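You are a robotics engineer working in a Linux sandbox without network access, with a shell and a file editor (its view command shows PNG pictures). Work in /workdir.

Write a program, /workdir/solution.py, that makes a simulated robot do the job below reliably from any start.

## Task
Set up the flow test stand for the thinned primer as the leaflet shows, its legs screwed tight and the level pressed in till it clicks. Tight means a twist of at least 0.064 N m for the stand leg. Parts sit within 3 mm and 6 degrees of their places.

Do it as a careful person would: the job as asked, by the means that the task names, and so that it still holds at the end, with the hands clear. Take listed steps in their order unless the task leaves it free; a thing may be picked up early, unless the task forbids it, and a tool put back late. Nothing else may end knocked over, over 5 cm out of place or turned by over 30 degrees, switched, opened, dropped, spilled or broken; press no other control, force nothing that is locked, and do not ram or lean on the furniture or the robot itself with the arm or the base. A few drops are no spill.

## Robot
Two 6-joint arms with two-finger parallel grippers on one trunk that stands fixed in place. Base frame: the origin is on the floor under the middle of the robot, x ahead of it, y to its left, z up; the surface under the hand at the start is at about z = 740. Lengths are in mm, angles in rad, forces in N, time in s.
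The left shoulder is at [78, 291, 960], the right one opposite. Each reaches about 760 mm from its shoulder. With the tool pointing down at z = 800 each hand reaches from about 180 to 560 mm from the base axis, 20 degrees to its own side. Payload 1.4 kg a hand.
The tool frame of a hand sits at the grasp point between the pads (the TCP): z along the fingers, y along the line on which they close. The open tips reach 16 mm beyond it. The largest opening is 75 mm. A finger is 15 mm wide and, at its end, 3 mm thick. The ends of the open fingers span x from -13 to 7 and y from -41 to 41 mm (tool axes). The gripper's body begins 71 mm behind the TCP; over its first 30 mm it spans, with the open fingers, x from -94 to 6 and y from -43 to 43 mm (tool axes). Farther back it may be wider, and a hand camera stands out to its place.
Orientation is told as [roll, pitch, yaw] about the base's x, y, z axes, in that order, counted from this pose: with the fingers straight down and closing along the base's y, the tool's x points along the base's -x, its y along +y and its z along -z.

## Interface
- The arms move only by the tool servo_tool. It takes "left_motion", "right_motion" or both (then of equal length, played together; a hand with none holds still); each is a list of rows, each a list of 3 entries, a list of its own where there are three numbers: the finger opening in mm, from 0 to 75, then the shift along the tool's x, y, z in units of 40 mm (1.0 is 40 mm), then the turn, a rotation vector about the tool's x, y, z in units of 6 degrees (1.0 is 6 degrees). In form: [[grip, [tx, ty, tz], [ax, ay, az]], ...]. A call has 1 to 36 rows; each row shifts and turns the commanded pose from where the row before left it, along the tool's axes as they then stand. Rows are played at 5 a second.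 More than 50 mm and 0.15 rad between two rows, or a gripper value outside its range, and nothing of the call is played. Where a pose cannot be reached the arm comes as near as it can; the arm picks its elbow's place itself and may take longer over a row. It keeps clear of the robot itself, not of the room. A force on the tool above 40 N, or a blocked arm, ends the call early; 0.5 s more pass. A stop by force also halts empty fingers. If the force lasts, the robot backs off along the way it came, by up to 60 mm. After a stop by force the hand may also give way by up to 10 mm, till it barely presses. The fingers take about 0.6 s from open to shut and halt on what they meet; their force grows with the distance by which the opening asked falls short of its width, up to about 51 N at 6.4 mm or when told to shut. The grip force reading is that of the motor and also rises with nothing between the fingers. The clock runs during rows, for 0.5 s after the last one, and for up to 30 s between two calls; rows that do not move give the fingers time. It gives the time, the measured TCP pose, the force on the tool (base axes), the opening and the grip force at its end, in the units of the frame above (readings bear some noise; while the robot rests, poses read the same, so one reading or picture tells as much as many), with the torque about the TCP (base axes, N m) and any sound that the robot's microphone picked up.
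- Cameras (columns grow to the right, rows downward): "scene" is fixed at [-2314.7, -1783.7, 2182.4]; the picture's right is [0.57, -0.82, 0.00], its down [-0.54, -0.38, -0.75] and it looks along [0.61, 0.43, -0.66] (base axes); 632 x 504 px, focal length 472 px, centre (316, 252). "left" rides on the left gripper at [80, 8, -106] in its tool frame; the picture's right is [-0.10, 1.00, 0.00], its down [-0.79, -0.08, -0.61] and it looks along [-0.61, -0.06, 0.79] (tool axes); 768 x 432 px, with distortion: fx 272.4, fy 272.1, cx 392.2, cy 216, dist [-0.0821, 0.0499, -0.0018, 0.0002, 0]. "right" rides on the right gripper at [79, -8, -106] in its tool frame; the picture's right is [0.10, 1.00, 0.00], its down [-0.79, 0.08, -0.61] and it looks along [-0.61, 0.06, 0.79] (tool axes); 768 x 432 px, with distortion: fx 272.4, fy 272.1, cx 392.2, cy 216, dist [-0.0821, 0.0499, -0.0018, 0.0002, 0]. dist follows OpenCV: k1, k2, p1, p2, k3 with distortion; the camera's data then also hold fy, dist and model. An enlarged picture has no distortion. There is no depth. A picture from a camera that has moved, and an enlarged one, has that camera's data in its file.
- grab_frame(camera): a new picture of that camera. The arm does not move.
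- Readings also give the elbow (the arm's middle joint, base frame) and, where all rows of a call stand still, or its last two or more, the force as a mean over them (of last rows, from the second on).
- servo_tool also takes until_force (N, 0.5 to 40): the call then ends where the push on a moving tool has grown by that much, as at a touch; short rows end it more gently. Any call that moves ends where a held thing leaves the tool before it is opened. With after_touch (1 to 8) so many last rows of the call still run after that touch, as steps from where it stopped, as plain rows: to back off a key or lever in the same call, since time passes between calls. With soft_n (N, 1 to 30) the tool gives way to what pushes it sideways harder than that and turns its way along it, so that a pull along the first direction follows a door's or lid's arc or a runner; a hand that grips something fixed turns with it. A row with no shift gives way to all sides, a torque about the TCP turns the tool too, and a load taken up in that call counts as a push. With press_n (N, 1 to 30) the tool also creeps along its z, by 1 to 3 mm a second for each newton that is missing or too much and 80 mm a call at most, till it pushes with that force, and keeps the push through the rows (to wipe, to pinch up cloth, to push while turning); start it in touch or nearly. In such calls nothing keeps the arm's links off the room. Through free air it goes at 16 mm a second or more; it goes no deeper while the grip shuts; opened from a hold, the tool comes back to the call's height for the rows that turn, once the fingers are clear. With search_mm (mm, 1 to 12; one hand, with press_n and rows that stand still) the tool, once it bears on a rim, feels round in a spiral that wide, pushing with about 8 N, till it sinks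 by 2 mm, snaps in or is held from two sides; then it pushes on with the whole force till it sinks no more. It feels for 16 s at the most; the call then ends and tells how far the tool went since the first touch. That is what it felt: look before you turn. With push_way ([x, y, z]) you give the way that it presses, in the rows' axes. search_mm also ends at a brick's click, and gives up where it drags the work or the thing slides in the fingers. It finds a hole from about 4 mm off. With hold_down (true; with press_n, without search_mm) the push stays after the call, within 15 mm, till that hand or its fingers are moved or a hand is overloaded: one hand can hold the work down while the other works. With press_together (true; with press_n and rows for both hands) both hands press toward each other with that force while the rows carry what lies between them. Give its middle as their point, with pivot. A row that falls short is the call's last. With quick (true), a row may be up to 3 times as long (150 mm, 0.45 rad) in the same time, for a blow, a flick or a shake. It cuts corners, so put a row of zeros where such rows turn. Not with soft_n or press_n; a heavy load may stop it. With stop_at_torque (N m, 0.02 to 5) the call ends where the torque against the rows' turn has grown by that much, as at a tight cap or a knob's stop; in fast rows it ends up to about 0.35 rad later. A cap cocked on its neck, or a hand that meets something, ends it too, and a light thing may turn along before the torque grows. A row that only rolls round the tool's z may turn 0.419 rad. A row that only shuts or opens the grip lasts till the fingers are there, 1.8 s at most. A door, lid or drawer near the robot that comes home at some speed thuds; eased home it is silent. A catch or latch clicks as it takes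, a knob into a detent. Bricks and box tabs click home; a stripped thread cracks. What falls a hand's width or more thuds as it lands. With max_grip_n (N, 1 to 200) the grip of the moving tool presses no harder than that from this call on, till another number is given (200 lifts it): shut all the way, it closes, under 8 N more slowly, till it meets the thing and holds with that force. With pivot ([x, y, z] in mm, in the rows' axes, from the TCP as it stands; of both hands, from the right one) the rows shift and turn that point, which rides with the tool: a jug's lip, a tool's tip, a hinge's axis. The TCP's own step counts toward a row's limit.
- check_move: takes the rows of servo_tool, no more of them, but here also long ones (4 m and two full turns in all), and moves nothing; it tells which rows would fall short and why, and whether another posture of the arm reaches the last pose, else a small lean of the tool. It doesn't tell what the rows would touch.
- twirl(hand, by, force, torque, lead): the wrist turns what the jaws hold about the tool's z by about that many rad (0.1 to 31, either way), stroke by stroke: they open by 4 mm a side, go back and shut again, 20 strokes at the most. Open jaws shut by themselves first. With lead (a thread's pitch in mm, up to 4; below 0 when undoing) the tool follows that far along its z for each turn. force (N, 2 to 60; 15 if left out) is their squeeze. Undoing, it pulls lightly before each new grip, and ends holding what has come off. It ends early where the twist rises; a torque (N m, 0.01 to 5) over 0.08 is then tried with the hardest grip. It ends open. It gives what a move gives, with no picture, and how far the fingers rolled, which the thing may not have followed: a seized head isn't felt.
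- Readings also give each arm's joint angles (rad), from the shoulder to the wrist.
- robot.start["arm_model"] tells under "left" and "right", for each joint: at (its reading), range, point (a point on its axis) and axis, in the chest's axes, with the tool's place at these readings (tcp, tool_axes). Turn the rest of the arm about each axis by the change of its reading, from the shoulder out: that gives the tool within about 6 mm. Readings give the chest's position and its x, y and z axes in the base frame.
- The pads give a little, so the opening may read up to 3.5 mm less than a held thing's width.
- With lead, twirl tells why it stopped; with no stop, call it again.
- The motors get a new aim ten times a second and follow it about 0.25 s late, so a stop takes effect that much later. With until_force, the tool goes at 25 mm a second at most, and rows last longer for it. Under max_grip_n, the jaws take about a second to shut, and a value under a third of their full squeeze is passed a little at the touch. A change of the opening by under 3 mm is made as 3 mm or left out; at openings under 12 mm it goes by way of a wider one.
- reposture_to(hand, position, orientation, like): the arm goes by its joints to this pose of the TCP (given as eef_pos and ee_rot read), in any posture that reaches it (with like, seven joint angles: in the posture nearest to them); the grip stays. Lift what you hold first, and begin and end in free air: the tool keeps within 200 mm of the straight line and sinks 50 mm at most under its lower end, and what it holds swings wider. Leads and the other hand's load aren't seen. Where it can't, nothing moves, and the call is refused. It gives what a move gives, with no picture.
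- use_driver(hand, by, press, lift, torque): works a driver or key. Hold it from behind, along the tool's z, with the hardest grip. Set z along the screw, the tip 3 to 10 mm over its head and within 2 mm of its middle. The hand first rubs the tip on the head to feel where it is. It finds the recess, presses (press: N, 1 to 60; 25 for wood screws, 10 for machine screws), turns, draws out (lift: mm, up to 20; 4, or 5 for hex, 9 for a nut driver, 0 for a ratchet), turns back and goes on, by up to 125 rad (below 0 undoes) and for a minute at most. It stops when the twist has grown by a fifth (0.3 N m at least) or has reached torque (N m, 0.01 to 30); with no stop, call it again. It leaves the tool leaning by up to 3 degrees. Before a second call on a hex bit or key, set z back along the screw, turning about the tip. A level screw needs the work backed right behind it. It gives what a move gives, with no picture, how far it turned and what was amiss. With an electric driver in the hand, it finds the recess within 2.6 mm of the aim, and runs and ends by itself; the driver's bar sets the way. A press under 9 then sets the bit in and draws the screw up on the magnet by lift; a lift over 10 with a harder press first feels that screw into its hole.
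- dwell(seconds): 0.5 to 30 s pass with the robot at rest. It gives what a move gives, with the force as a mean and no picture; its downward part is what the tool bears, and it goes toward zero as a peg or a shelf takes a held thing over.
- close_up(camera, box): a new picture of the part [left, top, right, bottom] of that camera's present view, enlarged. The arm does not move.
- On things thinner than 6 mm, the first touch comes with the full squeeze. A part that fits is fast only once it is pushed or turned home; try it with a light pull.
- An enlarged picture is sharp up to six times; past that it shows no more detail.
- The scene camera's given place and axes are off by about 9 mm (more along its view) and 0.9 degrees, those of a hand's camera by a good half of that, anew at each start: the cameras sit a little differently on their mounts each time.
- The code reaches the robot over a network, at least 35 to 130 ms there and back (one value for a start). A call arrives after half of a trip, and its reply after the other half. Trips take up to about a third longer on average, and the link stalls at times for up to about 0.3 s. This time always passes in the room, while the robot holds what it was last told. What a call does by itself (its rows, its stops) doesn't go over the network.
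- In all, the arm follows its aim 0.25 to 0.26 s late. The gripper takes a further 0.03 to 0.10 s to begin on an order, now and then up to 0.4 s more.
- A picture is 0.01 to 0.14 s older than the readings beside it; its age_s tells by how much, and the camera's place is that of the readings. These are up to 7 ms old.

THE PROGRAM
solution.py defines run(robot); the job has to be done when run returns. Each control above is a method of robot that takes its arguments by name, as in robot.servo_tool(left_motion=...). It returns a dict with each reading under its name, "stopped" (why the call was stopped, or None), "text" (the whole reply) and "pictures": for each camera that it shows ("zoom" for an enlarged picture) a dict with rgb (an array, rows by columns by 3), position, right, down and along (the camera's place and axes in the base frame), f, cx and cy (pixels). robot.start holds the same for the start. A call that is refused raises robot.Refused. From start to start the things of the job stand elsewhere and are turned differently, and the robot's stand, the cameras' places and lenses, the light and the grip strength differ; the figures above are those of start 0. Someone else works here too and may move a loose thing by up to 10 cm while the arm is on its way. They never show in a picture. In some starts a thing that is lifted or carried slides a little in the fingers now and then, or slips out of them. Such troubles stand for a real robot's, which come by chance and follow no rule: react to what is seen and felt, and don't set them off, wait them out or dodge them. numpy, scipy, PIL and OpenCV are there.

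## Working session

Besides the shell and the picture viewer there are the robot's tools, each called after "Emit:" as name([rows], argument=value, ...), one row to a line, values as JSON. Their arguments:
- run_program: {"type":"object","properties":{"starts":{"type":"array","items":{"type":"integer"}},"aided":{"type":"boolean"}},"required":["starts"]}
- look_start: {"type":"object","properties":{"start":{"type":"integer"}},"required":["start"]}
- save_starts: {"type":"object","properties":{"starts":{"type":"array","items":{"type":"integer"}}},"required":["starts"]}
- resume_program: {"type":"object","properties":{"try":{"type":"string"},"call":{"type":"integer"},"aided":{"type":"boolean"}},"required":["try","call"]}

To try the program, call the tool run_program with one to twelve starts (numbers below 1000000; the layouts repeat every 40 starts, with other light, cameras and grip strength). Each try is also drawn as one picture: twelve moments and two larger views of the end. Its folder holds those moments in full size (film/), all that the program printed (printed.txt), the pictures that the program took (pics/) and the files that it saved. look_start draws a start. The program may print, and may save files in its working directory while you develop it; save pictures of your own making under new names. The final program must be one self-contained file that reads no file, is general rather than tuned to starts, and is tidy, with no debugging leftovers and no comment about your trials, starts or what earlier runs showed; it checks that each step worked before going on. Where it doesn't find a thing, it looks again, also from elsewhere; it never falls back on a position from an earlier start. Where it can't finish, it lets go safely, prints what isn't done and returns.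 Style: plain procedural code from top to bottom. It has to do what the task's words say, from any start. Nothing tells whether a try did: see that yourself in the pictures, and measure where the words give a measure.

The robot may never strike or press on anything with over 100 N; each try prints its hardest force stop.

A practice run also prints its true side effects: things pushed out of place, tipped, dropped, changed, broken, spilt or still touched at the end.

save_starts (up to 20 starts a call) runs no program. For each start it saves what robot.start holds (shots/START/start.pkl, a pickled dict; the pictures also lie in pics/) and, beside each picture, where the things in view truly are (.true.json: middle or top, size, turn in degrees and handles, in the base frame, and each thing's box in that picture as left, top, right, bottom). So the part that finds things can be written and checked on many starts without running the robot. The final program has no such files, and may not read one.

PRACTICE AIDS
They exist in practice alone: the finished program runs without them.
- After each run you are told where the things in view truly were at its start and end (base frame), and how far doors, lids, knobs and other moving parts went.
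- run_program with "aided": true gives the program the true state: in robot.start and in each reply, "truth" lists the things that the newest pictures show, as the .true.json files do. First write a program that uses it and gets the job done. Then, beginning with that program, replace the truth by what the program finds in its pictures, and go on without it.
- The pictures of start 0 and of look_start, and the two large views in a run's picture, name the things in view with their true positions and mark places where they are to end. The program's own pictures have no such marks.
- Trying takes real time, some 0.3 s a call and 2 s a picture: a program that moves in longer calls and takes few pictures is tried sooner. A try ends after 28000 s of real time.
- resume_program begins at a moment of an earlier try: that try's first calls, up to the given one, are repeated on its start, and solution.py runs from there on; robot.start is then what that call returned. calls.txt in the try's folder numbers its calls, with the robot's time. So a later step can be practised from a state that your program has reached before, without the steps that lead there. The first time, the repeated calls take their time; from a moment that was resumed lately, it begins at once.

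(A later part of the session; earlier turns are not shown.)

```bash
cd /workdir; wc src/*.py; cat src/40_driving.py src/70_handling.py
```

```text
  235  1506 10036 src/10_geometry.py
   77   763  4707 src/20_drawings.py
  170  1020  7061 src/30_arms.py
  139   771  6211 src/40_driving.py
  187  1181  9225 src/50_seeing.py
  247  1839 12971 src/55_planning.py
   53   419  2999 src/58_parts.py
  220  1583 12266 src/60_finding.py
  319  1804 14030 src/70_handling.py
  150   983  7376 src/72_looking.py
  205  1011  8054 src/80_job.py
 2002 12880 94936 total


# ---------------------------------------------------------------- driving the arms

WEIGHTS = np.array([1, 1, 0.45, 40, 40, 40])


class Trouble(Exception):
    """A step did not go as it should."""


class Impasse(Trouble):
    """A step cannot even be begun."""


def read(reply):
    """Takes the joint angles from a reply, refined by its reading of the tool's position."""
    STATE["reply"] = reply
    for hand, side in zip(HANDS, (1, -1)):
        q = np.delete(reply[hand + "_joint angles"], 2) - [0, 0, 0, 0, np.pi / 2, 0]
        q *= [-side, 1, 1, 1, side, -side]
        frames = links(hand, q)
        J = jacobian(frames)[:3]
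        q += J.T @ np.linalg.solve(J @ J.T + 6e4 * np.eye(3), reply[hand + "_eef_pos"] - frames[6][:3, 3])
        ARMS[hand].update(q=q, gap=reply[hand + "_finger_gap"])


def wake(robot):
    STATE.clear()
    THINGS.clear()
    STATE.update(robot=robot, errors=np.zeros(len(ERRORS)), doubt=np.diag(ERRORS ** 2), sightings=[],
                 base=shift(0, 0, -740), heard="", fast=set(), lost={}, whim=0.0, errand=[], shunned=[])
    STATE["first survey"] = [], []
    for hand in HANDS:
        ARMS[hand] = dict(grip=75.0, miss=(np.zeros(6), np.zeros(6)), holds=None)
    read(robot.start)
    for arm in ARMS.values():
        arm["aim"] = arm["q"].copy()


def paced(hand, path, speed):
    """Joint angles along a path from where the arm stands, one set for each row, easing in and out."""
    path = np.vstack([ARMS[hand]["q"], path])
    fine = np.vstack([np.linspace(a, b, 12, endpoint=False) for a, b in zip(path, path[1:])] + [path[-1]])
    T = links(hand, fine)[6]
    turn = Rotation.from_matrix(T[1:, :3, :3] @ np.swapaxes(T[:-1, :3, :3], 1, 2)).magnitude()
    effort = np.max([norm(np.diff(T[:, :3, 3], axis=0), axis=1), 270 * turn,
                     200 * np.abs(np.diff(fine, axis=0)).max(1)], 0)
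    covered = np.r_[0, np.cumsum(effort + 1e-9)]
    n = int(covered[-1] / speed) + (4 if covered[-1] > speed / 2 else 1)
    stride = np.minimum(np.minimum(np.arange(n) + 1, n - np.arange(n)), 3)
    marks = np.cumsum(stride) / stride.sum() * covered[-1]
    return np.array([np.interp(marks, covered, column) for column in fine.T]).T


def lose(hand):
    """Reckons that the held part has fallen straight down."""
    name, grasp = ARMS[hand]["holds"]
    poses = shift(0, 0, -np.arange(0, 400, 2.0)) @ tool(hand) @ grasp
    THINGS[name]["T"] = poses[np.argmax(clearance(poses, THINGS[name]["skin"], scenery(name), 5) < 1)]
    ARMS[hand]["holds"] = None


def play(hand, aims, **options):
    """Plays a list of aims (joint angles) for a hand, in the steps of 0.1 mm and 0.01 degrees that the robot takes."""
    arm = ARMS[hand]
    for first in range(0, len(aims), 36):
        rows, command = [], links(hand, arm["aim"])[6]
        for T in links(hand, aims[first:first + 36])[6]:
            step = inv(command) @ T
            way, turn = step[:3, 3].round(1), Rotation.from_matrix(step[:3, :3]).as_rotvec(degrees=True).round(2)
            rows.append([arm["grip"], (way / 40).tolist(), (turn / 6).tolist()])
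            command = command @ motion(np.r_[way, np.radians(turn)])
        reply = STATE["robot"].servo_tool(**{hand + "_motion": rows}, **options)
        read(reply)
        arm["aim"] = joints(hand, command)[0]
        STATE["heard"] += reply["text"].partition("heard:")[2].partition("\n")[0]
        if reply["stopped"]:
            arm["aim"] = arm["q"].copy()
            if arm["holds"] and "left the tool" in reply["stopped"]:
                set_grip(hand, 0, THINGS[arm["holds"][0]]["force"])
                if arm["gap"] < 0.8:
                    lose(hand)
            raise Trouble(f"the {hand} arm was stopped: {reply['stopped']}")


def set_grip(hand, gap, force=None):
    ARMS[hand]["grip"] = float(np.clip(gap, 0, 75))
    play(hand, [ARMS[hand]["aim"]] * 2, **({"max_grip_n": force} if force else {}))


def follow(hand, path, speed, free=True):
    """Moves through joint angles; each motor is aimed ahead by as much as friction and backlash hold it back."""
    arm = ARMS[hand]
    rows = np.vstack([arm["q"], paced(hand, path, speed)])
    lean, aims = arm["aim"] - arm["q"], []
    for i in range(1, len(rows)):
        ahead = rows[min(i + 2, len(rows) - 1)] - rows[max(i - 3, 0)]
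        way = np.sign(ahead) * (np.abs(ahead) > 0.001)
        drag = FRICTION * np.minimum(0.4 + np.abs(ahead) / FRICTION / 2, 1)
        lean = np.where(way * lean < drag * way ** 2, way * drag, lean)
        aims.append(rows[i] + lean + BACKLASH * (np.clip(lean / FRICTION, -1, 1) - pushing(hand)))
    play(hand, aims + aims[-1:])
    if free:
        lean = arm["aim"] - arm["q"]
        lean += 0.2 * (np.abs(ahead) > 0.01) * (way * FRICTION - lean)
        arm["aim"] = arm["q"] + np.clip(lean, -1.6 * FRICTION, 1.6 * FRICTION)


def line(hand, *goals):
    """The joint angles that take the tool straight from pose to pose."""
    poses = [tool(hand)]
    for goal in goals:
        start = poses[-1]
        step = step_between(start, goal)
        parts = np.linspace(0, 1, 2 + int(norm(step[:3]) / 10 + norm(step[3:]) / 0.1))[1:]
        poses += [motion(part * step, start[:3, 3]) @ start for part in parts]
    q, room = true_joints(hand, np.array(poses))
    if room[1:].min() < min(room[0], 0) - 0.02:
        raise Trouble(f"the {hand} arm does not reach that far")
    return q[1:] + ARMS[hand]["q"] - q[0]


def nudge(hand, goal, point, free=True):
    """One move toward a pose, minding most a point that rides on the tool; tells how far off the tool was."""
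    here = tool(hand) @ point
    miss = WEIGHTS * step_between(here, goal @ point)
    if norm(miss) > 5:
        return follow(hand, line(hand, goal), 8.0, free)
    J = WEIGHTS[:, None] * jacobian(true_links(hand, ARMS[hand]["q"])[:6] + [here])
    follow(hand, [ARMS[hand]["q"] + np.linalg.solve(J.T @ J + 2500 * np.eye(6), J.T @ miss)], 8.0, free)


def glide(hand, goal, within=1.5, point=np.eye(4), rounds=8):
    """Brings the tool straight to a pose in free air."""
    for _ in range(rounds):
        if norm(WEIGHTS * step_between(tool(hand) @ point, goal @ point)) < within:
            break
        nudge(hand, goal, point)


# ---------------------------------------------------------------- looking closely

def box_around(hand, points, margin):
    """The part of a hand camera's view that shows these points."""
    own = carry(inv(tool(hand) @ ARMS[hand]["lens"]), points)
    slopes = own[:, :2] / np.maximum(own[:, 2:], 10)
    r2 = np.minimum(np.sum(slopes ** 2, 1, keepdims=True), 2)
    pixels = slopes * (1 - 0.082 * r2 + 0.05 * r2 ** 2) * 272 + (392, 216)
    low, high = (np.clip(corner, 0, FULL_VIEW[2:]) for corner in (pixels.min(0) - margin, pixels.max(0) + margin))
    half = np.array([16, 9]) * np.clip(((high - low) / (32, 18)).max(), 5, 24)
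    middle = np.clip((low + high) / 2, half, FULL_VIEW[2:] - half)
    return np.r_[middle - half, middle + half]


def shape(name):
    return carry(THINGS[name]["T"], THINGS[name]["skin"])


def carry_along():
    """Moves the held parts with the hands that hold them."""
    for hand, arm in ARMS.items():
        if arm["holds"]:
            THINGS[arm["holds"][0]]["T"] = tool(hand) @ arm["holds"][1]


def look(hand, points, margin=25, wide=True):
    """Located pictures of these points and of what lies around them."""
    carry_along()
    pics = [snap(hand, box_around(hand, points, margin))] + ([snap(hand)] if wide else [])
    locate(pics)
    carry_along()
    return pics


def refit(name, pics, prior, about=None):
    """Fits a part to the pictures and tells how well it fits."""
    THINGS[name]["T"], quality = fit_part(THINGS[name], pics, prior, scenery(name), about)
    return quality


def in_sight(name, T, hand):
    """How much of a part at this pose the hand's camera sees past the other things."""
    eye = (tool(hand) @ ARMS[hand]["lens"])[:3, 3]
    return 1 - hidden(scenery(name), eye, carry(T, THINGS[name]["skin"])).mean()


def refit_held(hand, pics):
    """Finds how a part lies between the fingers, where it may have slid down."""
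    name, _ = ARMS[hand]["holds"]
    part, T = THINGS[name], tool(hand)
    axes = np.kron(np.eye(2), T[:3, :3])
    prior = axes @ spread([2.5, 1, 2.5], [0.015, 0.07, 0.015]) @ axes.T
    fits = [fit_part(dict(part, T=shift(0, 0, -slide) @ part["T"]), pics, prior, scenery(name), T[:3, 3], 16)
            for slide in (0, 6, 12, 18)]
    merits = [quality * in_sight(name, pose, hand) ** 0.5 - 0.03 * (i > 0) for i, (pose, quality) in enumerate(fits)]
    pose, quality = fits[np.argmax(merits)]
    if quality >= 0.2:
        part["T"], ARMS[hand]["holds"] = pose, (name, inv(T) @ pose)
    return quality


def inspect(name, hand, prior, settle=True):
    """Looks closely at a part that rests near the hand."""
    pics = look(hand, shape(name))
    if refit(name, pics, prior) < 0.27:
        raise Trouble(f"the {name} is not where it should be")
    if settle:
        THINGS[name]["T"] = settled(THINGS[name], THINGS[name]["T"])
        refit(name, pics, spread([1.5, 1.5, 0.1], [0.002, 0.002, 0.02]))
    return pics


# ---------------------------------------------------------------- taking and setting down

def bearing(hand):
    """The upward force on the tool."""
    return STATE["reply"][hand + "_contact_force"][2]


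def relax(hand):
    """Takes the push out of the motors."""
    play(hand, [ARMS[hand]["q"]])


def let_go(hand, gap):
    relax(hand)
    carry_along()
    ARMS[hand]["holds"] = None
    set_grip(hand, gap)


def rise(hand, height):
    """Draws the hand back upward, slowly at first, as far as the arm allows."""
    start = tool(hand)
    poses = [shift(0, 0, up) @ start if ARMS[hand]["holds"] else backed(start, up) for up in np.arange(12, height, 6)]
    poses = np.array(poses)[np.cumprod(true_joints(hand, np.array(poses))[1] > -0.01) > 0]
    for part, speed in ((poses[:1], 4.0), (poses[1:], 14.0)):
        if len(part):
            follow(hand, line(hand, part[-1]), speed)


def come_down(hand, pose):
    """Lowers the open hand to a pose from above."""
    for height, within in ((28, 2.5), (12, 1.5), (0, 1.0)):
        glide(hand, backed(pose, height), within, rounds=5)
        if bearing(hand) > 6 and (tool(hand) - pose)[2, 3] > 3.5:
            raise Trouble(f"the {hand} hand meets something on its way down")
    if norm(WEIGHTS * step_between(tool(hand), pose)) > 4.5:
        raise Trouble(f"the {hand} hand does not get to its place")


def take(name, move):
    hand, part = move["hand"], THINGS[name]
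    STATE["heard"] = ""
    set_grip(hand, move["width"] + 16)
    travel(hand, backed(part["T"] @ move["grip"], 55))
    inspect(name, hand, spread([4, 4, 1], [0.02, 0.02, 0.1]))
    pose = part["T"] @ move["grip"]
    gaps = np.minimum(move["width"] + np.array([16, 12, 8, 5]), 75)
    merits = np.array([rate(hand, pose, gap, obstacles(hand), slack=3.0) for gap in gaps]) + 0.02 * gaps
    if merits.max() < -20:
        raise Trouble(f"the {name} lies otherwise than it seemed")
    if merits.argmax():
        set_grip(hand, gaps[merits.argmax()])
    come_down(hand, pose)
    # A slanted pinch is gentle, and holds the part however it turns between the fingers.
    force, latitude = (10, 17) if move.get("slanted") else (part["force"], 3.5)
    set_grip(hand, 0, force)
    if abs(ARMS[hand]["gap"] + 1 - move["width"]) > latitude:
        raise Trouble(f"the fingers missed the {name}")
    grasp = inv(tool(hand)) @ part["T"]
    grasp[1, 3] = inv(move["grip"])[1, 3]
    ARMS[hand]["holds"] = name, grasp
    rise(hand, 55)


def facing(hand, goal):
    """The goal, turned so that the hand gets there best with the part as it lies in the fingers."""
    name, grasp = ARMS[hand]["holds"]
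    goals = goal @ turns_of(THINGS[name])
    merit = rate(hand, goals @ inv(grasp), ARMS[hand]["gap"] + 8, obstacles(hand, name), slack=2.5)
    if merit.max() < -50:
        raise Trouble(f"the {name} lies badly in the fingers")
    return goals[merit.argmax()]


def check_hold(hand, goal, exact):
    """Looks how the held part truly hangs, and tells how far above its goal."""
    name, _ = ARMS[hand]["holds"]
    carry_along()
    if in_sight(name, THINGS[name]["T"], hand) > 0.45:
        pics = look(hand, np.vstack([shape(name), carry(goal, THINGS[name]["skin"])]), 12)
        if refit_held(hand, pics) < 0.2 and exact:
            raise Trouble(f"the {name} is not to be seen between the fingers")
    return THINGS[name]["T"][2, 3] - goal[2, 3]


def hover(hand, goal, height, within):
    """Brings the held part over its goal."""
    grasp = ARMS[hand]["holds"][1]
    glide(hand, shift(0, 0, height) @ goal @ inv(grasp), within, grasp)


def sink(hand, goal):
    """Lowers the held part till it bears on something, and tells how far above its goal that is."""
    grasp = ARMS[hand]["holds"][1]
    heights = [(tool(hand) @ grasp)[2, 3] - goal[2, 3]]
    while heights[-1] > 0 and len(heights) < 60:
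        nudge(hand, shift(0, 0, max(heights[-1] - 3, -1.5)) @ goal @ inv(grasp), grasp, False)
        heights.append((tool(hand) @ grasp)[2, 3] - goal[2, 3])
        patience = 2 if heights[-1] < 1.2 else 6
        if bearing(hand) > 6 or len(heights) > patience and heights[-1] > heights[-1 - patience] - 1:
            break
    return heights[-1]


def tuck(hand, goal):
    """Dips the tipped stopwatch into its brackets well clear of their walls, and slides it into their corner."""
    grasp, corner = ARMS[hand]["holds"][1], np.sign(goal[:2, 2])
    depth = 15.5 - carry(goal, (*corner * (29, 21), 0))[0, 2]
    above, *way = [shift(*out * corner, up) @ goal @ inv(grasp)
                   for out, up in ((-3, depth + 8), (-3, depth), (2, depth), (2, -0.5))]
    glide(hand, above, 1.2, grasp)
    follow(hand, line(hand, *way), 1.5, False)


def put(hand, goal, lead):
    """Sets the held part down at its goal; lead is the height from which it has to go straight into a fit, if any."""
    name, grasp = ARMS[hand]["holds"]
    goal = facing(hand, goal)
    travel(hand, shift(0, 0, lead + 25) @ goal @ inv(grasp))
    for attempt in range(6):
        for height, within in ((lead + 25, 8.0), (lead + 5, 2.0))[attempt % 2:]:
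            hover(hand, goal, height, within)
            check_hold(hand, goal, lead > 0)
        if name == "stopwatch" and lead:
            tuck(hand, goal)
        else:
            hover(hand, goal, lead + 2, 0.8)
        if sink(hand, goal) < 2 or not lead:
            return
        relax(hand)
        if check_hold(hand, goal, True) < 2:
            return
    raise Trouble(f"the {name} does not go into its place")


def leave(hand, place=None):
    """Lets go of the held part, and sees that it stays: in its place, or else as it comes to rest."""
    name, _ = ARMS[hand]["holds"]
    let_go(hand, ARMS[hand]["gap"] + 9)
    rise(hand, 55)
    THINGS[name]["T"] = settled(THINGS[name], THINGS[name]["T"], 0.45) if place is None else place
    inspect(name, hand, spread(2.5, 0.06), place is None)


def lay_down(hand):
    """Sets the held part down where it can well be taken again: as it rests if the hand allows, or else as it hangs."""
    name, grasp = ARMS[hand]["holds"]
    part, spots = THINGS[name], list(free_spots(name))
    hanging = [tilt(tool(hand) @ grasp)]
    for leans, up in [(np.radians(part["stops"]), 0)] + [(hanging, up) for up in (0, 3, 8, 20)]:
        goals = [np.concatenate([free_poses(name, spot, lean, up) for spot in spots]) for lean in leans]
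        goals, order = np.concatenate(goals), np.repeat(np.arange(len(leans)), [len(poses) for poses in goals])
        merit = rate(hand, goals[:, None] @ turns_of(part) @ inv(grasp), ARMS[hand]["gap"] + 8,
                     obstacles(hand, name), slack=1.0).max(1) - 0.6 * order
        best = [i for i in np.argsort(-merit)[:16] if merit[i] > -2]
        if best:
            return put(hand, goals[max(best, key=lambda i: merit[i] + max(chances(name, goals[i])[0].max(), -5))], 0)
    raise Trouble(f"there is no room to set the {name} down")


def back_out(hand):
    """Draws the open hand out of a tight place, step by step the way that gives it the most room."""
    steps = np.array([motion(np.r_[6 * np.array(way), turn]) for way in product((-1, 0, 1), repeat=3)
                      for turn in np.r_[np.zeros((1, 3)), 0.04 * np.eye(3), -0.04 * np.eye(3)]])
    things, way = obstacles(hand), [tool(hand)]
    while len(way) < 25:
        tries = way[-1] @ steps
        q, room = true_joints(hand, tries)
        least, places = leeway(hand, q, things)
        best = np.argmax(least + 3 * np.minimum(least - 2, 0) + places @ (0.6 * Z - 0.3 * way[-1][:3, 2])
                         + 200 * np.minimum(room - 0.08, 0))
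        way.append(tries[best])
        if least[best] > 28:
            break
    follow(hand, line(hand, *way[1:]), 7.0)


def free_hands():
    """Lays down what the hands hold, and draws them back."""
    for hand, arm in ARMS.items():
        with suppress(Trouble):
            if arm["holds"] and arm["gap"] > 0.8:
                rise(hand, 60)
                lay_down(hand)
        with suppress(Trouble):
            if arm["holds"] or leeway(hand, arm["q"][None], obstacles(hand))[0][0] < 25:
                let_go(hand, arm["gap"] + 9)
                back_out(hand)


# ---------------------------------------------------------------- screwing a leg tight

def twist(hand, centre):
    """The torque on the tool about the upright through a point."""
    reply = STATE["reply"]
    lever = STATE["base"][:3, :3].T @ (tool(hand)[:3, 3] - centre) / 1000
    return reply[hand + "_moment"][2] + np.cross(lever, reply[hand + "_contact_force"])[2]


def longest_stroke(name, hand):
    """The longest clockwise stroke about a leg: its merit, the hand, the tool poses, and at which to come and go."""
    G, hold = THINGS[name]["grips"][18]
    G = G[(hold == 2) & (G[:, 2, 2] < -0.6)]
    poses = shift(*THINGS[name]["T"][:3, 3]) @ spin(2, np.radians(np.arange(180, -180, -10)))[:, None] @ G
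    things = scenery() + [dict(solids=CHEST, T=STATE["base"])]
    free, entry = rate(hand, poses, 32, things, (0,)) > 2.5, rate(hand, poses, 32, things)
    strokes = [(last - first + 0.1 * entry[first:last, g].max(), first, last, g)
               for g in range(len(G))
               for first, last in np.flatnonzero(np.diff(np.r_[0, free[:, g], 0])).reshape(-1, 2)]
    length, first, last, g = max(strokes, default=(0, 0, 1, 0))
    return length + 3 * STATE["whim"] * DICE.normal(), hand, poses[first:last, g], entry[first:last, g].argmax()


def screw_tight(name):
    """Turns a leg down its stud, stroke by stroke, till the fingers keep slipping on it under a firm twist."""
    _, hand, stroke, entry = max((longest_stroke(name, hand) for hand in HANDS), key=lambda choice: choice[0])
    if len(stroke) < 4:
        raise Trouble(f"there is no room to turn the {name}")
    park(other(hand))
    set_grip(hand, 32)
    travel(hand, backed(stroke[entry], 45))
    look(hand, shape(name))
    come_down(hand, stroke[entry])
    at, turned_by, felt, firm = entry, 0, 0.0, 0.0
    while firm < 0.16 and turned_by < 1800:
        follow(hand, line(hand, *stroke[at::-1]), 38.0)
        glide(hand, stroke[0], 3.0)
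        set_grip(hand, 0, 34)
        at = 0
        if abs(ARMS[hand]["gap"] - 17) > 2:
            let_go(hand, 32)
            break
        at = min(len(stroke), 5 if felt > 0.085 else 99) - 1
        follow(hand, line(hand, *(shift(0, 0, tool(hand)[2, 3] - stroke[0][2, 3] - 1) @ stroke[:at + 1])), 38.0, False)
        felt = twist(hand, THINGS[name]["T"][:3, 3])
        turned_by, firm = turned_by + 10 * at, max(firm + min(felt - 0.06, 0.1), 0)
        let_go(hand, 32)
    follow(hand, line(hand, *stroke[np.linspace(at, entry, 20).round().astype(int)]), 38.0)
    rise(hand, 55)
    if firm < 0.16:
        raise Trouble(f"the {name} does not get tight")
    probe = dict(THINGS[name], T=shift(0, 0, -1.5) @ THINGS[name]["T"])
    T, quality = fit_part(probe, look(hand, shape(name)), spread([1, 1, 2], 0.01), scenery(name))
    if quality < 0.27 or T[2, 3] > PLATE_TOP + 1.8:
        raise Trouble(f"the {name} is not down on the plate")
```

```bash
cd /workdir; cat src/80_job.py src/72_looking.py src/58_parts.py
```

```text
# ---------------------------------------------------------------- the job

# The stopwatch is let go tipped into a corner of its brackets, from where it falls flat.
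WATCH_DROPS = [shift(*BRACKETS, z) @ motion([x, y, 0, -0.12 * y, 0.09 * x, 0], np.array([29 * x, 21 * y, 0]))
               for z in (13.5, 15.5) for x, y in product((1, -1), repeat=2)]

# The leaflet's steps: the part, its place, the poses in which to let it go, and how far it has to go straight down.
STEPS = [(f"leg {i + 1}", shift(*stud, 13.5), [shift(*stud, 15)], 9.5)
         for i, stud in enumerate([STUDS[0], STUDS[2], STUDS[1]])] + [
    ("stopwatch", shift(*BRACKETS, 12), WATCH_DROPS, 7),
    ("beaker", shift(0, 0, 12), [shift(0, 0, 14), shift(0, 0, 16)], 6),
    ("ring", shift(0, 0, 122), [shift(0, 0, 122)], 14),
    ("level", shift(*SOCKET, 125.5), [shift(*SOCKET, 127)], 7),
    ("cup", shift(0, 0, 80), [shift(0, 0, 80.5), shift(0, 0, 84)], 51),
    ("sieve", shift(0, 0, 134), [shift(0, 0, 134.5)], 13)]


def fetch(name):
    """Takes a part out of the way, or out of a tight corner, to a free spot."""
    park(*HANDS)
    move = any_grip(name)
    take(name, move)
    lay_down(move["hand"])
    leave(move["hand"])


def within_reach(name, poses, changes):
    """Whether a hand gets to the part at one of the poses, once other parts have moved to the given ones."""
    before = {key: THINGS[key]["T"] for key in changes}
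    for key in changes:
        THINGS[key]["T"] = changes[key]
    merit = max(chances(name, T)[0].max() for T in poses)
    for key in changes:
        THINGS[key]["T"] = before[key]
    return merit > 1.5


def hindrance(name, goals):
    """The part that has to be fetched before this one can be brought to its goals: another one, or itself."""
    for other_name, *_ in STEPS:
        if other_name != name and not THINGS[other_name].get("placed"):
            away = {other_name: shift(0, 0, -500)}
            if any(within_reach(name, poses, away) and not within_reach(name, poses, {})
                   for poses in ([THINGS[name]["T"]], goals)):
                return other_name
    return name


def cut_off():
    """The parts that no hand would reach once the steps before theirs are done."""
    return [name for i, (name, *_) in enumerate(STEPS)
            if i > 2 and not within_reach(name, [THINGS[name]["T"]], {step[0]: step[1] for step in STEPS[:i]})]


def bring(name, place, goals, lead):
    """Makes one move that brings a part nearer to its place."""
    park(*HANDS)
    move = next_move(name, goals)
    if move is None:
        return fetch(hindrance(name, goals))
    take(name, move)
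    put(move["hand"], move["goal"], lead if move["final"] else 0)
    leave(move["hand"], place if move["final"] else None)


def fingertip_pose(hand, point):
    """The best pose for bearing down on a point with the shut fingers, and its merit."""
    poses = np.array([hand_pose(*point, pitch, heading) @ inv(FINGERTIP)
                      for pitch in np.radians(np.arange(0, 61, 5)) for heading in np.radians(np.arange(-120, 121, 10))])
    merit = rate(hand, shift(0, 0, 5) @ poses, 0, obstacles(hand))
    frames = true_links(hand, true_joints(hand, poses)[0])
    for link in (3, 4):
        lever = np.cross((poses @ FINGERTIP - frames[link])[:, :3, 3], frames[link][:, :3, JOINT_AXES[link]])
        merit -= 0.03 * np.abs(lever[:, 2])
    merit += STATE["whim"] * DICE.normal(size=len(merit)) / 3
    return merit.max(), hand, poses[merit.argmax()]


def bear_down(hand, force):
    """Aims the motors so that the fingertips push down with that force, and outward as far as the soft wrist needs."""
    arm = ARMS[hand]
    frames = links(hand, arm["q"])
    *out, drop = (frames[6] @ FINGERTIP - frames[3])[:3, 3]
    way = np.r_[np.array(out) * max(1 - 50 / norm(out), 0) / -drop, -1]
    lean = force * way @ jacobian(frames[:6] + [frames[6] @ FINGERTIP])[:3] / STIFFNESS
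    play(hand, np.linspace(arm["aim"], arm["q"] + lean + np.clip(lean, -FRICTION, FRICTION), 5)[1:])


def touch_down(hand, pose):
    """Lowers the shut fingers till they rest on something."""
    for height, within in ((14, 2.0), (5, 1.0)):
        glide(hand, shift(0, 0, height) @ pose, within, FINGERTIP)
    for _ in range(10):
        height = (tool(hand) @ FINGERTIP - pose @ FINGERTIP)[2, 3]
        if bearing(hand) > 2.5 or height < -2:
            break
        nudge(hand, shift(0, 0, height - 2.5) @ pose, FINGERTIP, False)


def snapped():
    return "snap" in STATE["heard"] or "click" in STATE["heard"]


def press_level():
    """Bears down on the level with the fingertips, harder and harder, till it is heard to snap in."""
    park(*HANDS)
    merit, hand, pose = max((fingertip_pose(hand, (*SOCKET, 147)) for hand in HANDS), key=lambda choice: choice[0])
    if merit < -50:
        raise Trouble("no hand can press on the level")
    set_grip(hand, 0)
    travel(hand, shift(0, 0, 35) @ pose)
    inspect("level", hand, spread(1.5, 0.03), False)
    touch_down(hand, pose)
    top, force = (tool(hand) @ FINGERTIP)[2, 3], 1
    with suppress(Trouble):
        while not snapped() and force < 37 and top - (tool(hand) @ FINGERTIP)[2, 3] < 10 + 0.4 * force:
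            force += 4
            bear_down(hand, force)
        for force in range(force - 5, -1, -4):
            bear_down(hand, force)
    rise(hand, 55)
    if not snapped():
        raise Trouble("the level does not click")
    STATE["fast"].add("level")
    for name, place, *_ in STEPS[5:7]:
        inspect(name, hand, spread(1.5, 0.03), False)
        THINGS[name]["placed"] = near(THINGS[name], THINGS[name]["T"], place)


def fasten(name):
    """Screws a leg tight, or presses the level in."""
    if name != "level":
        screw_tight(name)
        THINGS[name].update(T=shift(*THINGS[name]["T"][:2, 3], PLATE_TOP), fixed=True)
    elif not snapped():
        press_level()
    STATE["fast"].add(name)


def undone():
    """The steps that are still to do."""
    def done(name):
        return THINGS.get(name, {}).get("placed") and (name in STATE["fast"] or not name.startswith(("leg", "level")))

    return [step for step in STEPS if not done(step[0])]


def review():
    """Looks the finished stand over."""
    pics = peer(np.array([0.0, -30, 70]), 125, 3)
    for name, place, *_ in STEPS[3:]:
        T, quality = fit_part(THINGS[name], pics, spread(2, 0.03), scenery(name))
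        if quality > 0 and not (quality > 0.2 and near(THINGS[name], T, place)):
            raise Trouble(f"the {name} has left its place")


def advance():
    """Does the next piece of work."""
    name, place, goals, lead = undone()[0]
    part = THINGS[name]
    if part.get("placed"):
        fasten(name)
    elif near(part, part["T"], place):
        part.update(T=place, placed=True)
    elif len(undone()) == len(STEPS) and cut_off():
        fetch(cut_off()[0])
    else:
        bring(name, place, goals, lead)
    STATE["shunned"].clear()
    if name not in [step[0] for step in undone()]:
        STATE["whim"] = 0.0


def work():
    """Takes the steps in their order; after any trouble it frees the hands and finds the parts anew."""
    setbacks, unsure = 0, "level" not in THINGS
    for _ in range(120):
        try:
            if unsure:
                find_all()
                unsure = False
            if not undone():
                return review()
            advance()
        except Trouble as trouble:
            setbacks, unsure = setbacks + (4 if isinstance(trouble, Impasse) else 1), True
            STATE["shunned"] += STATE["errand"]
            STATE["whim"] = min(STATE["whim"] + 0.3, 1.5)
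            free_hands()
            if setbacks > 14:
                raise
    raise Trouble("the parts do not stay in their places")


def run(robot):
    wake(robot)
    try:
        find_bearings()
        work()
        park(*HANDS)
    except (Trouble, robot.Refused) as trouble:
        free_hands()
        print(f"Stopped, because {trouble}. Not done: {', '.join(step[0] for step in undone()) or 'nothing'}.")


# ---------------------------------------------------------------- looking around

# Where the left hand goes to overlook the bench (base frame): x, y, z, pitch and heading. The right one mirrors it.
OUTLOOKS = [(375, 120, 1060, 0.35, -0.15), (280, 130, 990, 0.0, -0.1), (330, 290, 980, 0.15, -0.25),
            (470, 190, 1030, 0.45, -0.45), (440, 300, 1040, 0.5, 0.0)]
FINGER_VIEW = (160, 130, 620, 388)
ANY_TILT = np.arange(0, 181, 10)


def outlook(hand, place):
    side = 1 if hand == "left" else -1
    return hand_pose(*np.multiply(place, [1, side, 1, 1, side]))


def find_bearings():
    """Finds the cameras' places on the hands, and the robot's place at the bench."""
    for place in OUTLOOKS:
        for hand in HANDS:
            follow(hand, [joints(hand, outlook(hand, place))[0]], 30)
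            if "lens" not in ARMS[hand]:
                find_lens(hand, [snap(hand, FINGER_VIEW)])
                set_grip(hand, 0)
        pics = [snap(hand) for hand in HANDS]
        if find_bench(pics) and min(locate([pic], 5, 40) for pic in pics) > 0.33:
            return
    raise Trouble("the base plate is not to be seen")


def survey(astray):
    """Pictures of the whole bench, from the outlooks or from places that far beside them."""
    pics = []
    for hand in HANDS:
        set_grip(hand, 0)
    for place in OUTLOOKS:
        for hand in HANDS:
            pose = STATE["base"] @ outlook(hand, place + astray * DICE.uniform(-1, 1, 5) * [1, 1, 0.3, 0.004, 0.004])
            q, room = true_joints(hand, pose[None])
            if room[0] > 0.03 and leeway(hand, q, obstacles(hand))[0][0] > 25:
                travel(hand, pose)
                pics.append(snap(hand))
                locate(pics[-1:])
    return pics


def peer(point, size, views=2, hands=HANDS):
    """Close pictures of what lies around a point, from as many different sides."""
    around = point + size * np.array([(x, y, 0.2) for x in (-0.6, 0, 0.6) for y in (-0.6, 0, 0.6)])
    poses = np.array([hand_pose(*point, pitch, heading) @ shift(-aside, 0, -back)
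                      for pitch in np.radians(np.arange(-25, 51, 15)) for heading in np.radians(np.arange(-80, 81, 20))
                      for aside, back in ((20, 115), (5, 190))])
    park(*hands)
    choices = []
    for hand in hands:
        q, room = true_joints(hand, poses)
        good = np.flatnonzero(room > 0.1)
        for i in good[leeway(hand, q[good], obstacles(hand))[0] > 28] if len(good) else ():
            eye = (poses[i] @ ARMS[hand]["lens"])[:3, 3]
            seen = 1 - hidden([thing for thing in scenery() if not thing.get("sought")], eye, around).mean()
            choices.append([3 * seen - norm(eye - point) / 150, hand, poses[i], (eye - point) / norm(eye - point)])
    pics = []
    for _ in range(min(views, len(choices))):
        _, hand, pose, way = max(choices, key=lambda choice: choice[0] + 0.5 * choice[3][2])
        for choice in choices:
            choice[0] -= 4 * max(0.7 - norm(choice[3] - way), 0)
        park(other(hand))
        set_grip(hand, 0)
        travel(hand, pose)
        pics += look(hand, point + size * np.r_[np.eye(3), -np.eye(3)], 20)[:1]
    return pics


def novelty(part, sure, T):
    """How sure a find is, less how much the first survey looked like the part at that pose too."""
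    pics, known = STATE["first survey"]
    return sure - max(proof(dict(part, T=T), pics, known, 6)[0], 0) if pics else sure


def search(name, pics, seen):
    """Looks for a part in the pictures, and from close by where they leave doubt, unless that spot has been seen."""
    part, known, found = kind(name), scenery("room"), []
    taken = [thing["T"][:2, 3] for thing in THINGS.values() if "skin" in thing]
    hints = [np.array(spot) for spot in part.get("hints", ()) if all(norm(place - spot[:2]) > 15 for place in taken)]
    if name in STATE["lost"]:
        hints += [STATE["lost"][name] + part["size"] * np.array([x, y, 0]) for x, y in product((0, -1, 1), repeat=2)]
    for spot in chain(hints, islice(spots(part, pics, known), 20)):
        usual = len(found) < len(hints) and name not in STATE["lost"]
        sure, T = best_pose(part, spot, pics, known, [0] if usual else part["rests"], 4)
        found.append((novelty(part, sure, T), T, carry(T, part["middle"])[0]) if sure > 3 else (3, T, spot))
        sure, T, _ = max(found, key=lambda pose: pose[0])
        if name not in STATE["lost"] and sure > (4.5 if usual else 24 if len(found) > 3 else 45):
            return T
        if sure > 30 and len(found) > 3:
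            break
    found += [(6, None, np.array(spot)) for spot in part.get("hollows", ())]
    found += [(10, None, STATE["lost"][name])] if name in STATE["lost"] else []
    queue, limit = [spot for _, _, spot in sorted(found, key=lambda pose: pose[0])], len(seen) + 4
    while queue and len(seen) < limit:
        spot = queue.pop()
        if all(norm(spot - old) > part["size"] / 3 + 6 for old in seen):
            seen.append(spot)
            sure, T = best_pose(part, spot, peer(spot, part["size"] + 15), known, np.union1d(part["rests"], ANY_TILT), 16)
            if novelty(part, sure, T) > 11:
                middle = carry(T, part["middle"])[0]
                if norm(middle - spot) < part["size"] / 3 + 6:
                    return T
                queue.append(middle)
                limit += 1
    return None


def confirm(name, pics):
    """Makes sure that a part is still where it was, and forgets it if it is gone."""
    part = THINGS[name]
    T, quality = fit_part(part, pics, spread(2, 0.03), scenery(name))
    if part.get("placed") and not (quality > 0.27 and near(part, T, part["T"])):
        close = peer(carry(part["T"], part["middle"])[0], part["size"] + 10)
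        T, quality = fit_part(part, close, spread(2, 0.03), scenery(name))
    if quality < 0.27:
        STATE["lost"][name] = carry(part["T"], part["middle"])[0]
        del THINGS[name]
    elif not (part.get("placed") and near(part, T, part["T"])):
        part.update(T=settled(part, T), placed=False)


def find_all():
    """Makes sure where every loose thing is: those that are gone from their places are sought anew."""
    seen = {name: [] for name in LOOSE}
    for attempt in range(4):
        pics = survey(10 * attempt + 10 * STATE["whim"])
        for name in [name for name in LOOSE if name in THINGS and not THINGS[name].get("fixed")]:
            confirm(name, pics)
        for name in [name for name in LOOSE if name not in THINGS]:
            part, T = kind(name), search(name, pics, seen[name])
            if T is not None:
                THINGS[name] = dict(part, T=settled(part, T))
                refit(name, pics, spread([1, 1, 0.1], [0.002, 0.002, 0.02 * (not part["round"])]))
        if all(name in THINGS for name in LOOSE):
            if not STATE["lost"]:
                STATE["first survey"] = pics, [dict(thing) for thing in scenery("room")]
            return
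    raise Impasse("these are not to be seen: " + ", ".join(name for name in LOOSE if name not in THINGS))


def near(part, T, goal):
    """Whether a part at this pose counts as sitting at the goal."""
    step = step_between(goal @ shift(*part["middle"]), T @ shift(*part["middle"]))
    lean = tilt(inv(goal) @ T) if part["round"] else norm(step[3:])
    return norm(step[:2]) < 4.5 and abs(step[2]) < 3.6 and lean < 0.075


# ---------------------------------------------------------------- the loose parts

# Colours as hue, width of hue, least and most saturation, and most brightness.
SHINY, GREY, BLACK = (0, 181, 0, 1, 1), (0, 181, 0, 0.33, 1), (0, 181, 0, 0.5, 0.17)
RED, YELLOW, LIME = (3, 17, 0.5, 1, 1), (45, 20, 0.42, 1, 1), (70, 18, 0.4, 1, 1)
BRASS, BLUE, BROWN = (37, 19, 0.42, 1, 1), (212, 25, 0.3, 1, 1), (25, 20, 0.3, 1, 1)


def part(solids, colour, marks=(), is_round=True, streaks=(), **more):
    """A part with its colour, and with marks of other colours: each a colour and points on its surface."""
    points = skin(solids, 7)
    middle = Z * points[:, 2].max() / 2
    return dict(more, solids=solids, skin=points, middle=middle, size=norm(points - middle, axis=1).max(),
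                colour=colour, marks=marks, round=is_round, streaks=streaks)


def patch(x, y, z, r):
    return np.array([(x + r * np.cos(a), y + r * np.sin(a), z) for a in np.arange(12) * np.pi / 6])


ANY_WAY = (0, 90, 180, 270)
SIDEWAYS = (np.pi / 2, -np.pi / 2)
WATCH_SIDES = ([(x, 0, 3, 14.5, way, 44) for x in (-17, 0, 17) for way in (0, np.pi)]
               + [(0, y, 3, 14.5, way, 60) for y in (-9, 0, 9) for way in SIDEWAYS])

# Each part: the squeeze that it needs, the tilts (degrees) at which it rests, those at which it may be set down.
PARTS = {
    "leaflet": part(LEAFLET, GREY, is_round=False, rests=[0], hints=[(240.0, 0, 130)]),
    "ring": part(RING, BLACK, [(BRASS, patch(*SOCKET, 10.8, 7.5))], False, force=200, rests=[0], stops=[0],
                 hints=[(*RING_REST, 24.0)],
                 grips=grips([(46, 0, 0, 8, way, 44) for way in SIDEWAYS], headings=HEADINGS)),
    "leg": part(LEG, SHINY, streaks=[turned([(r, 3), (r, 108)]) for r in (1.7, 5)], force=200,
                rests=[0, 9, 89], stops=[0, 89], hints=[(*peg, 68.0) for peg in LEG_PEGS],
                grips=grips([(0, 0, 81, 110, 0, 18)], ANY_WAY)),
    "sieve": part(SIEVE, RED, force=15, rests=[0, 12, 53, 90, 180], stops=[0, 53, 90],
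                  grips=grips([(0, 0, 12, 28, 0, 58)], ANY_WAY)),
    "stopwatch": part(WATCH, YELLOW, [(RED, patch(-14, 10, 18.1, 2.5))], False, force=25, rests=[0], stops=[0],
                      grips=grips(WATCH_SIDES)),
    "cup": part(CUP, GREY, force=30, rests=[0, 48, 82, 180], stops=[0, 82, 48],
                grips=grips([(0, 0, 50, 66, 0, 58)], ANY_WAY)),
    "beaker": part(BEAKER, GREY, force=15, rests=[0, 90, 180], stops=[0, 90],
                   grips=grips([(0, 0, 40, 60, 0, 52)] + [(25, 0, 44, 60, way, 2) for way in SIDEWAYS], ANY_WAY)),
    "level": part(LEVEL, BRASS, [(LIME, patch(0, 0, 21.1, 6.5))], force=25, rests=[0, 50, 90, 180], stops=[90, 110],
                  hollows=[(-70.0, -240, 17), (30.0, -240, 17), (0.0, 0, 22)],
                  grips=grips([(0, 0, 8.5, 20.5, 0, 22)], ANY_WAY)),
}
LOOSE = ["leaflet", "sieve", "stopwatch", "ring", "leg 1", "leg 2", "leg 3", "beaker", "cup", "level"]


def kind(name):
    return PARTS[name.split()[0]]
```

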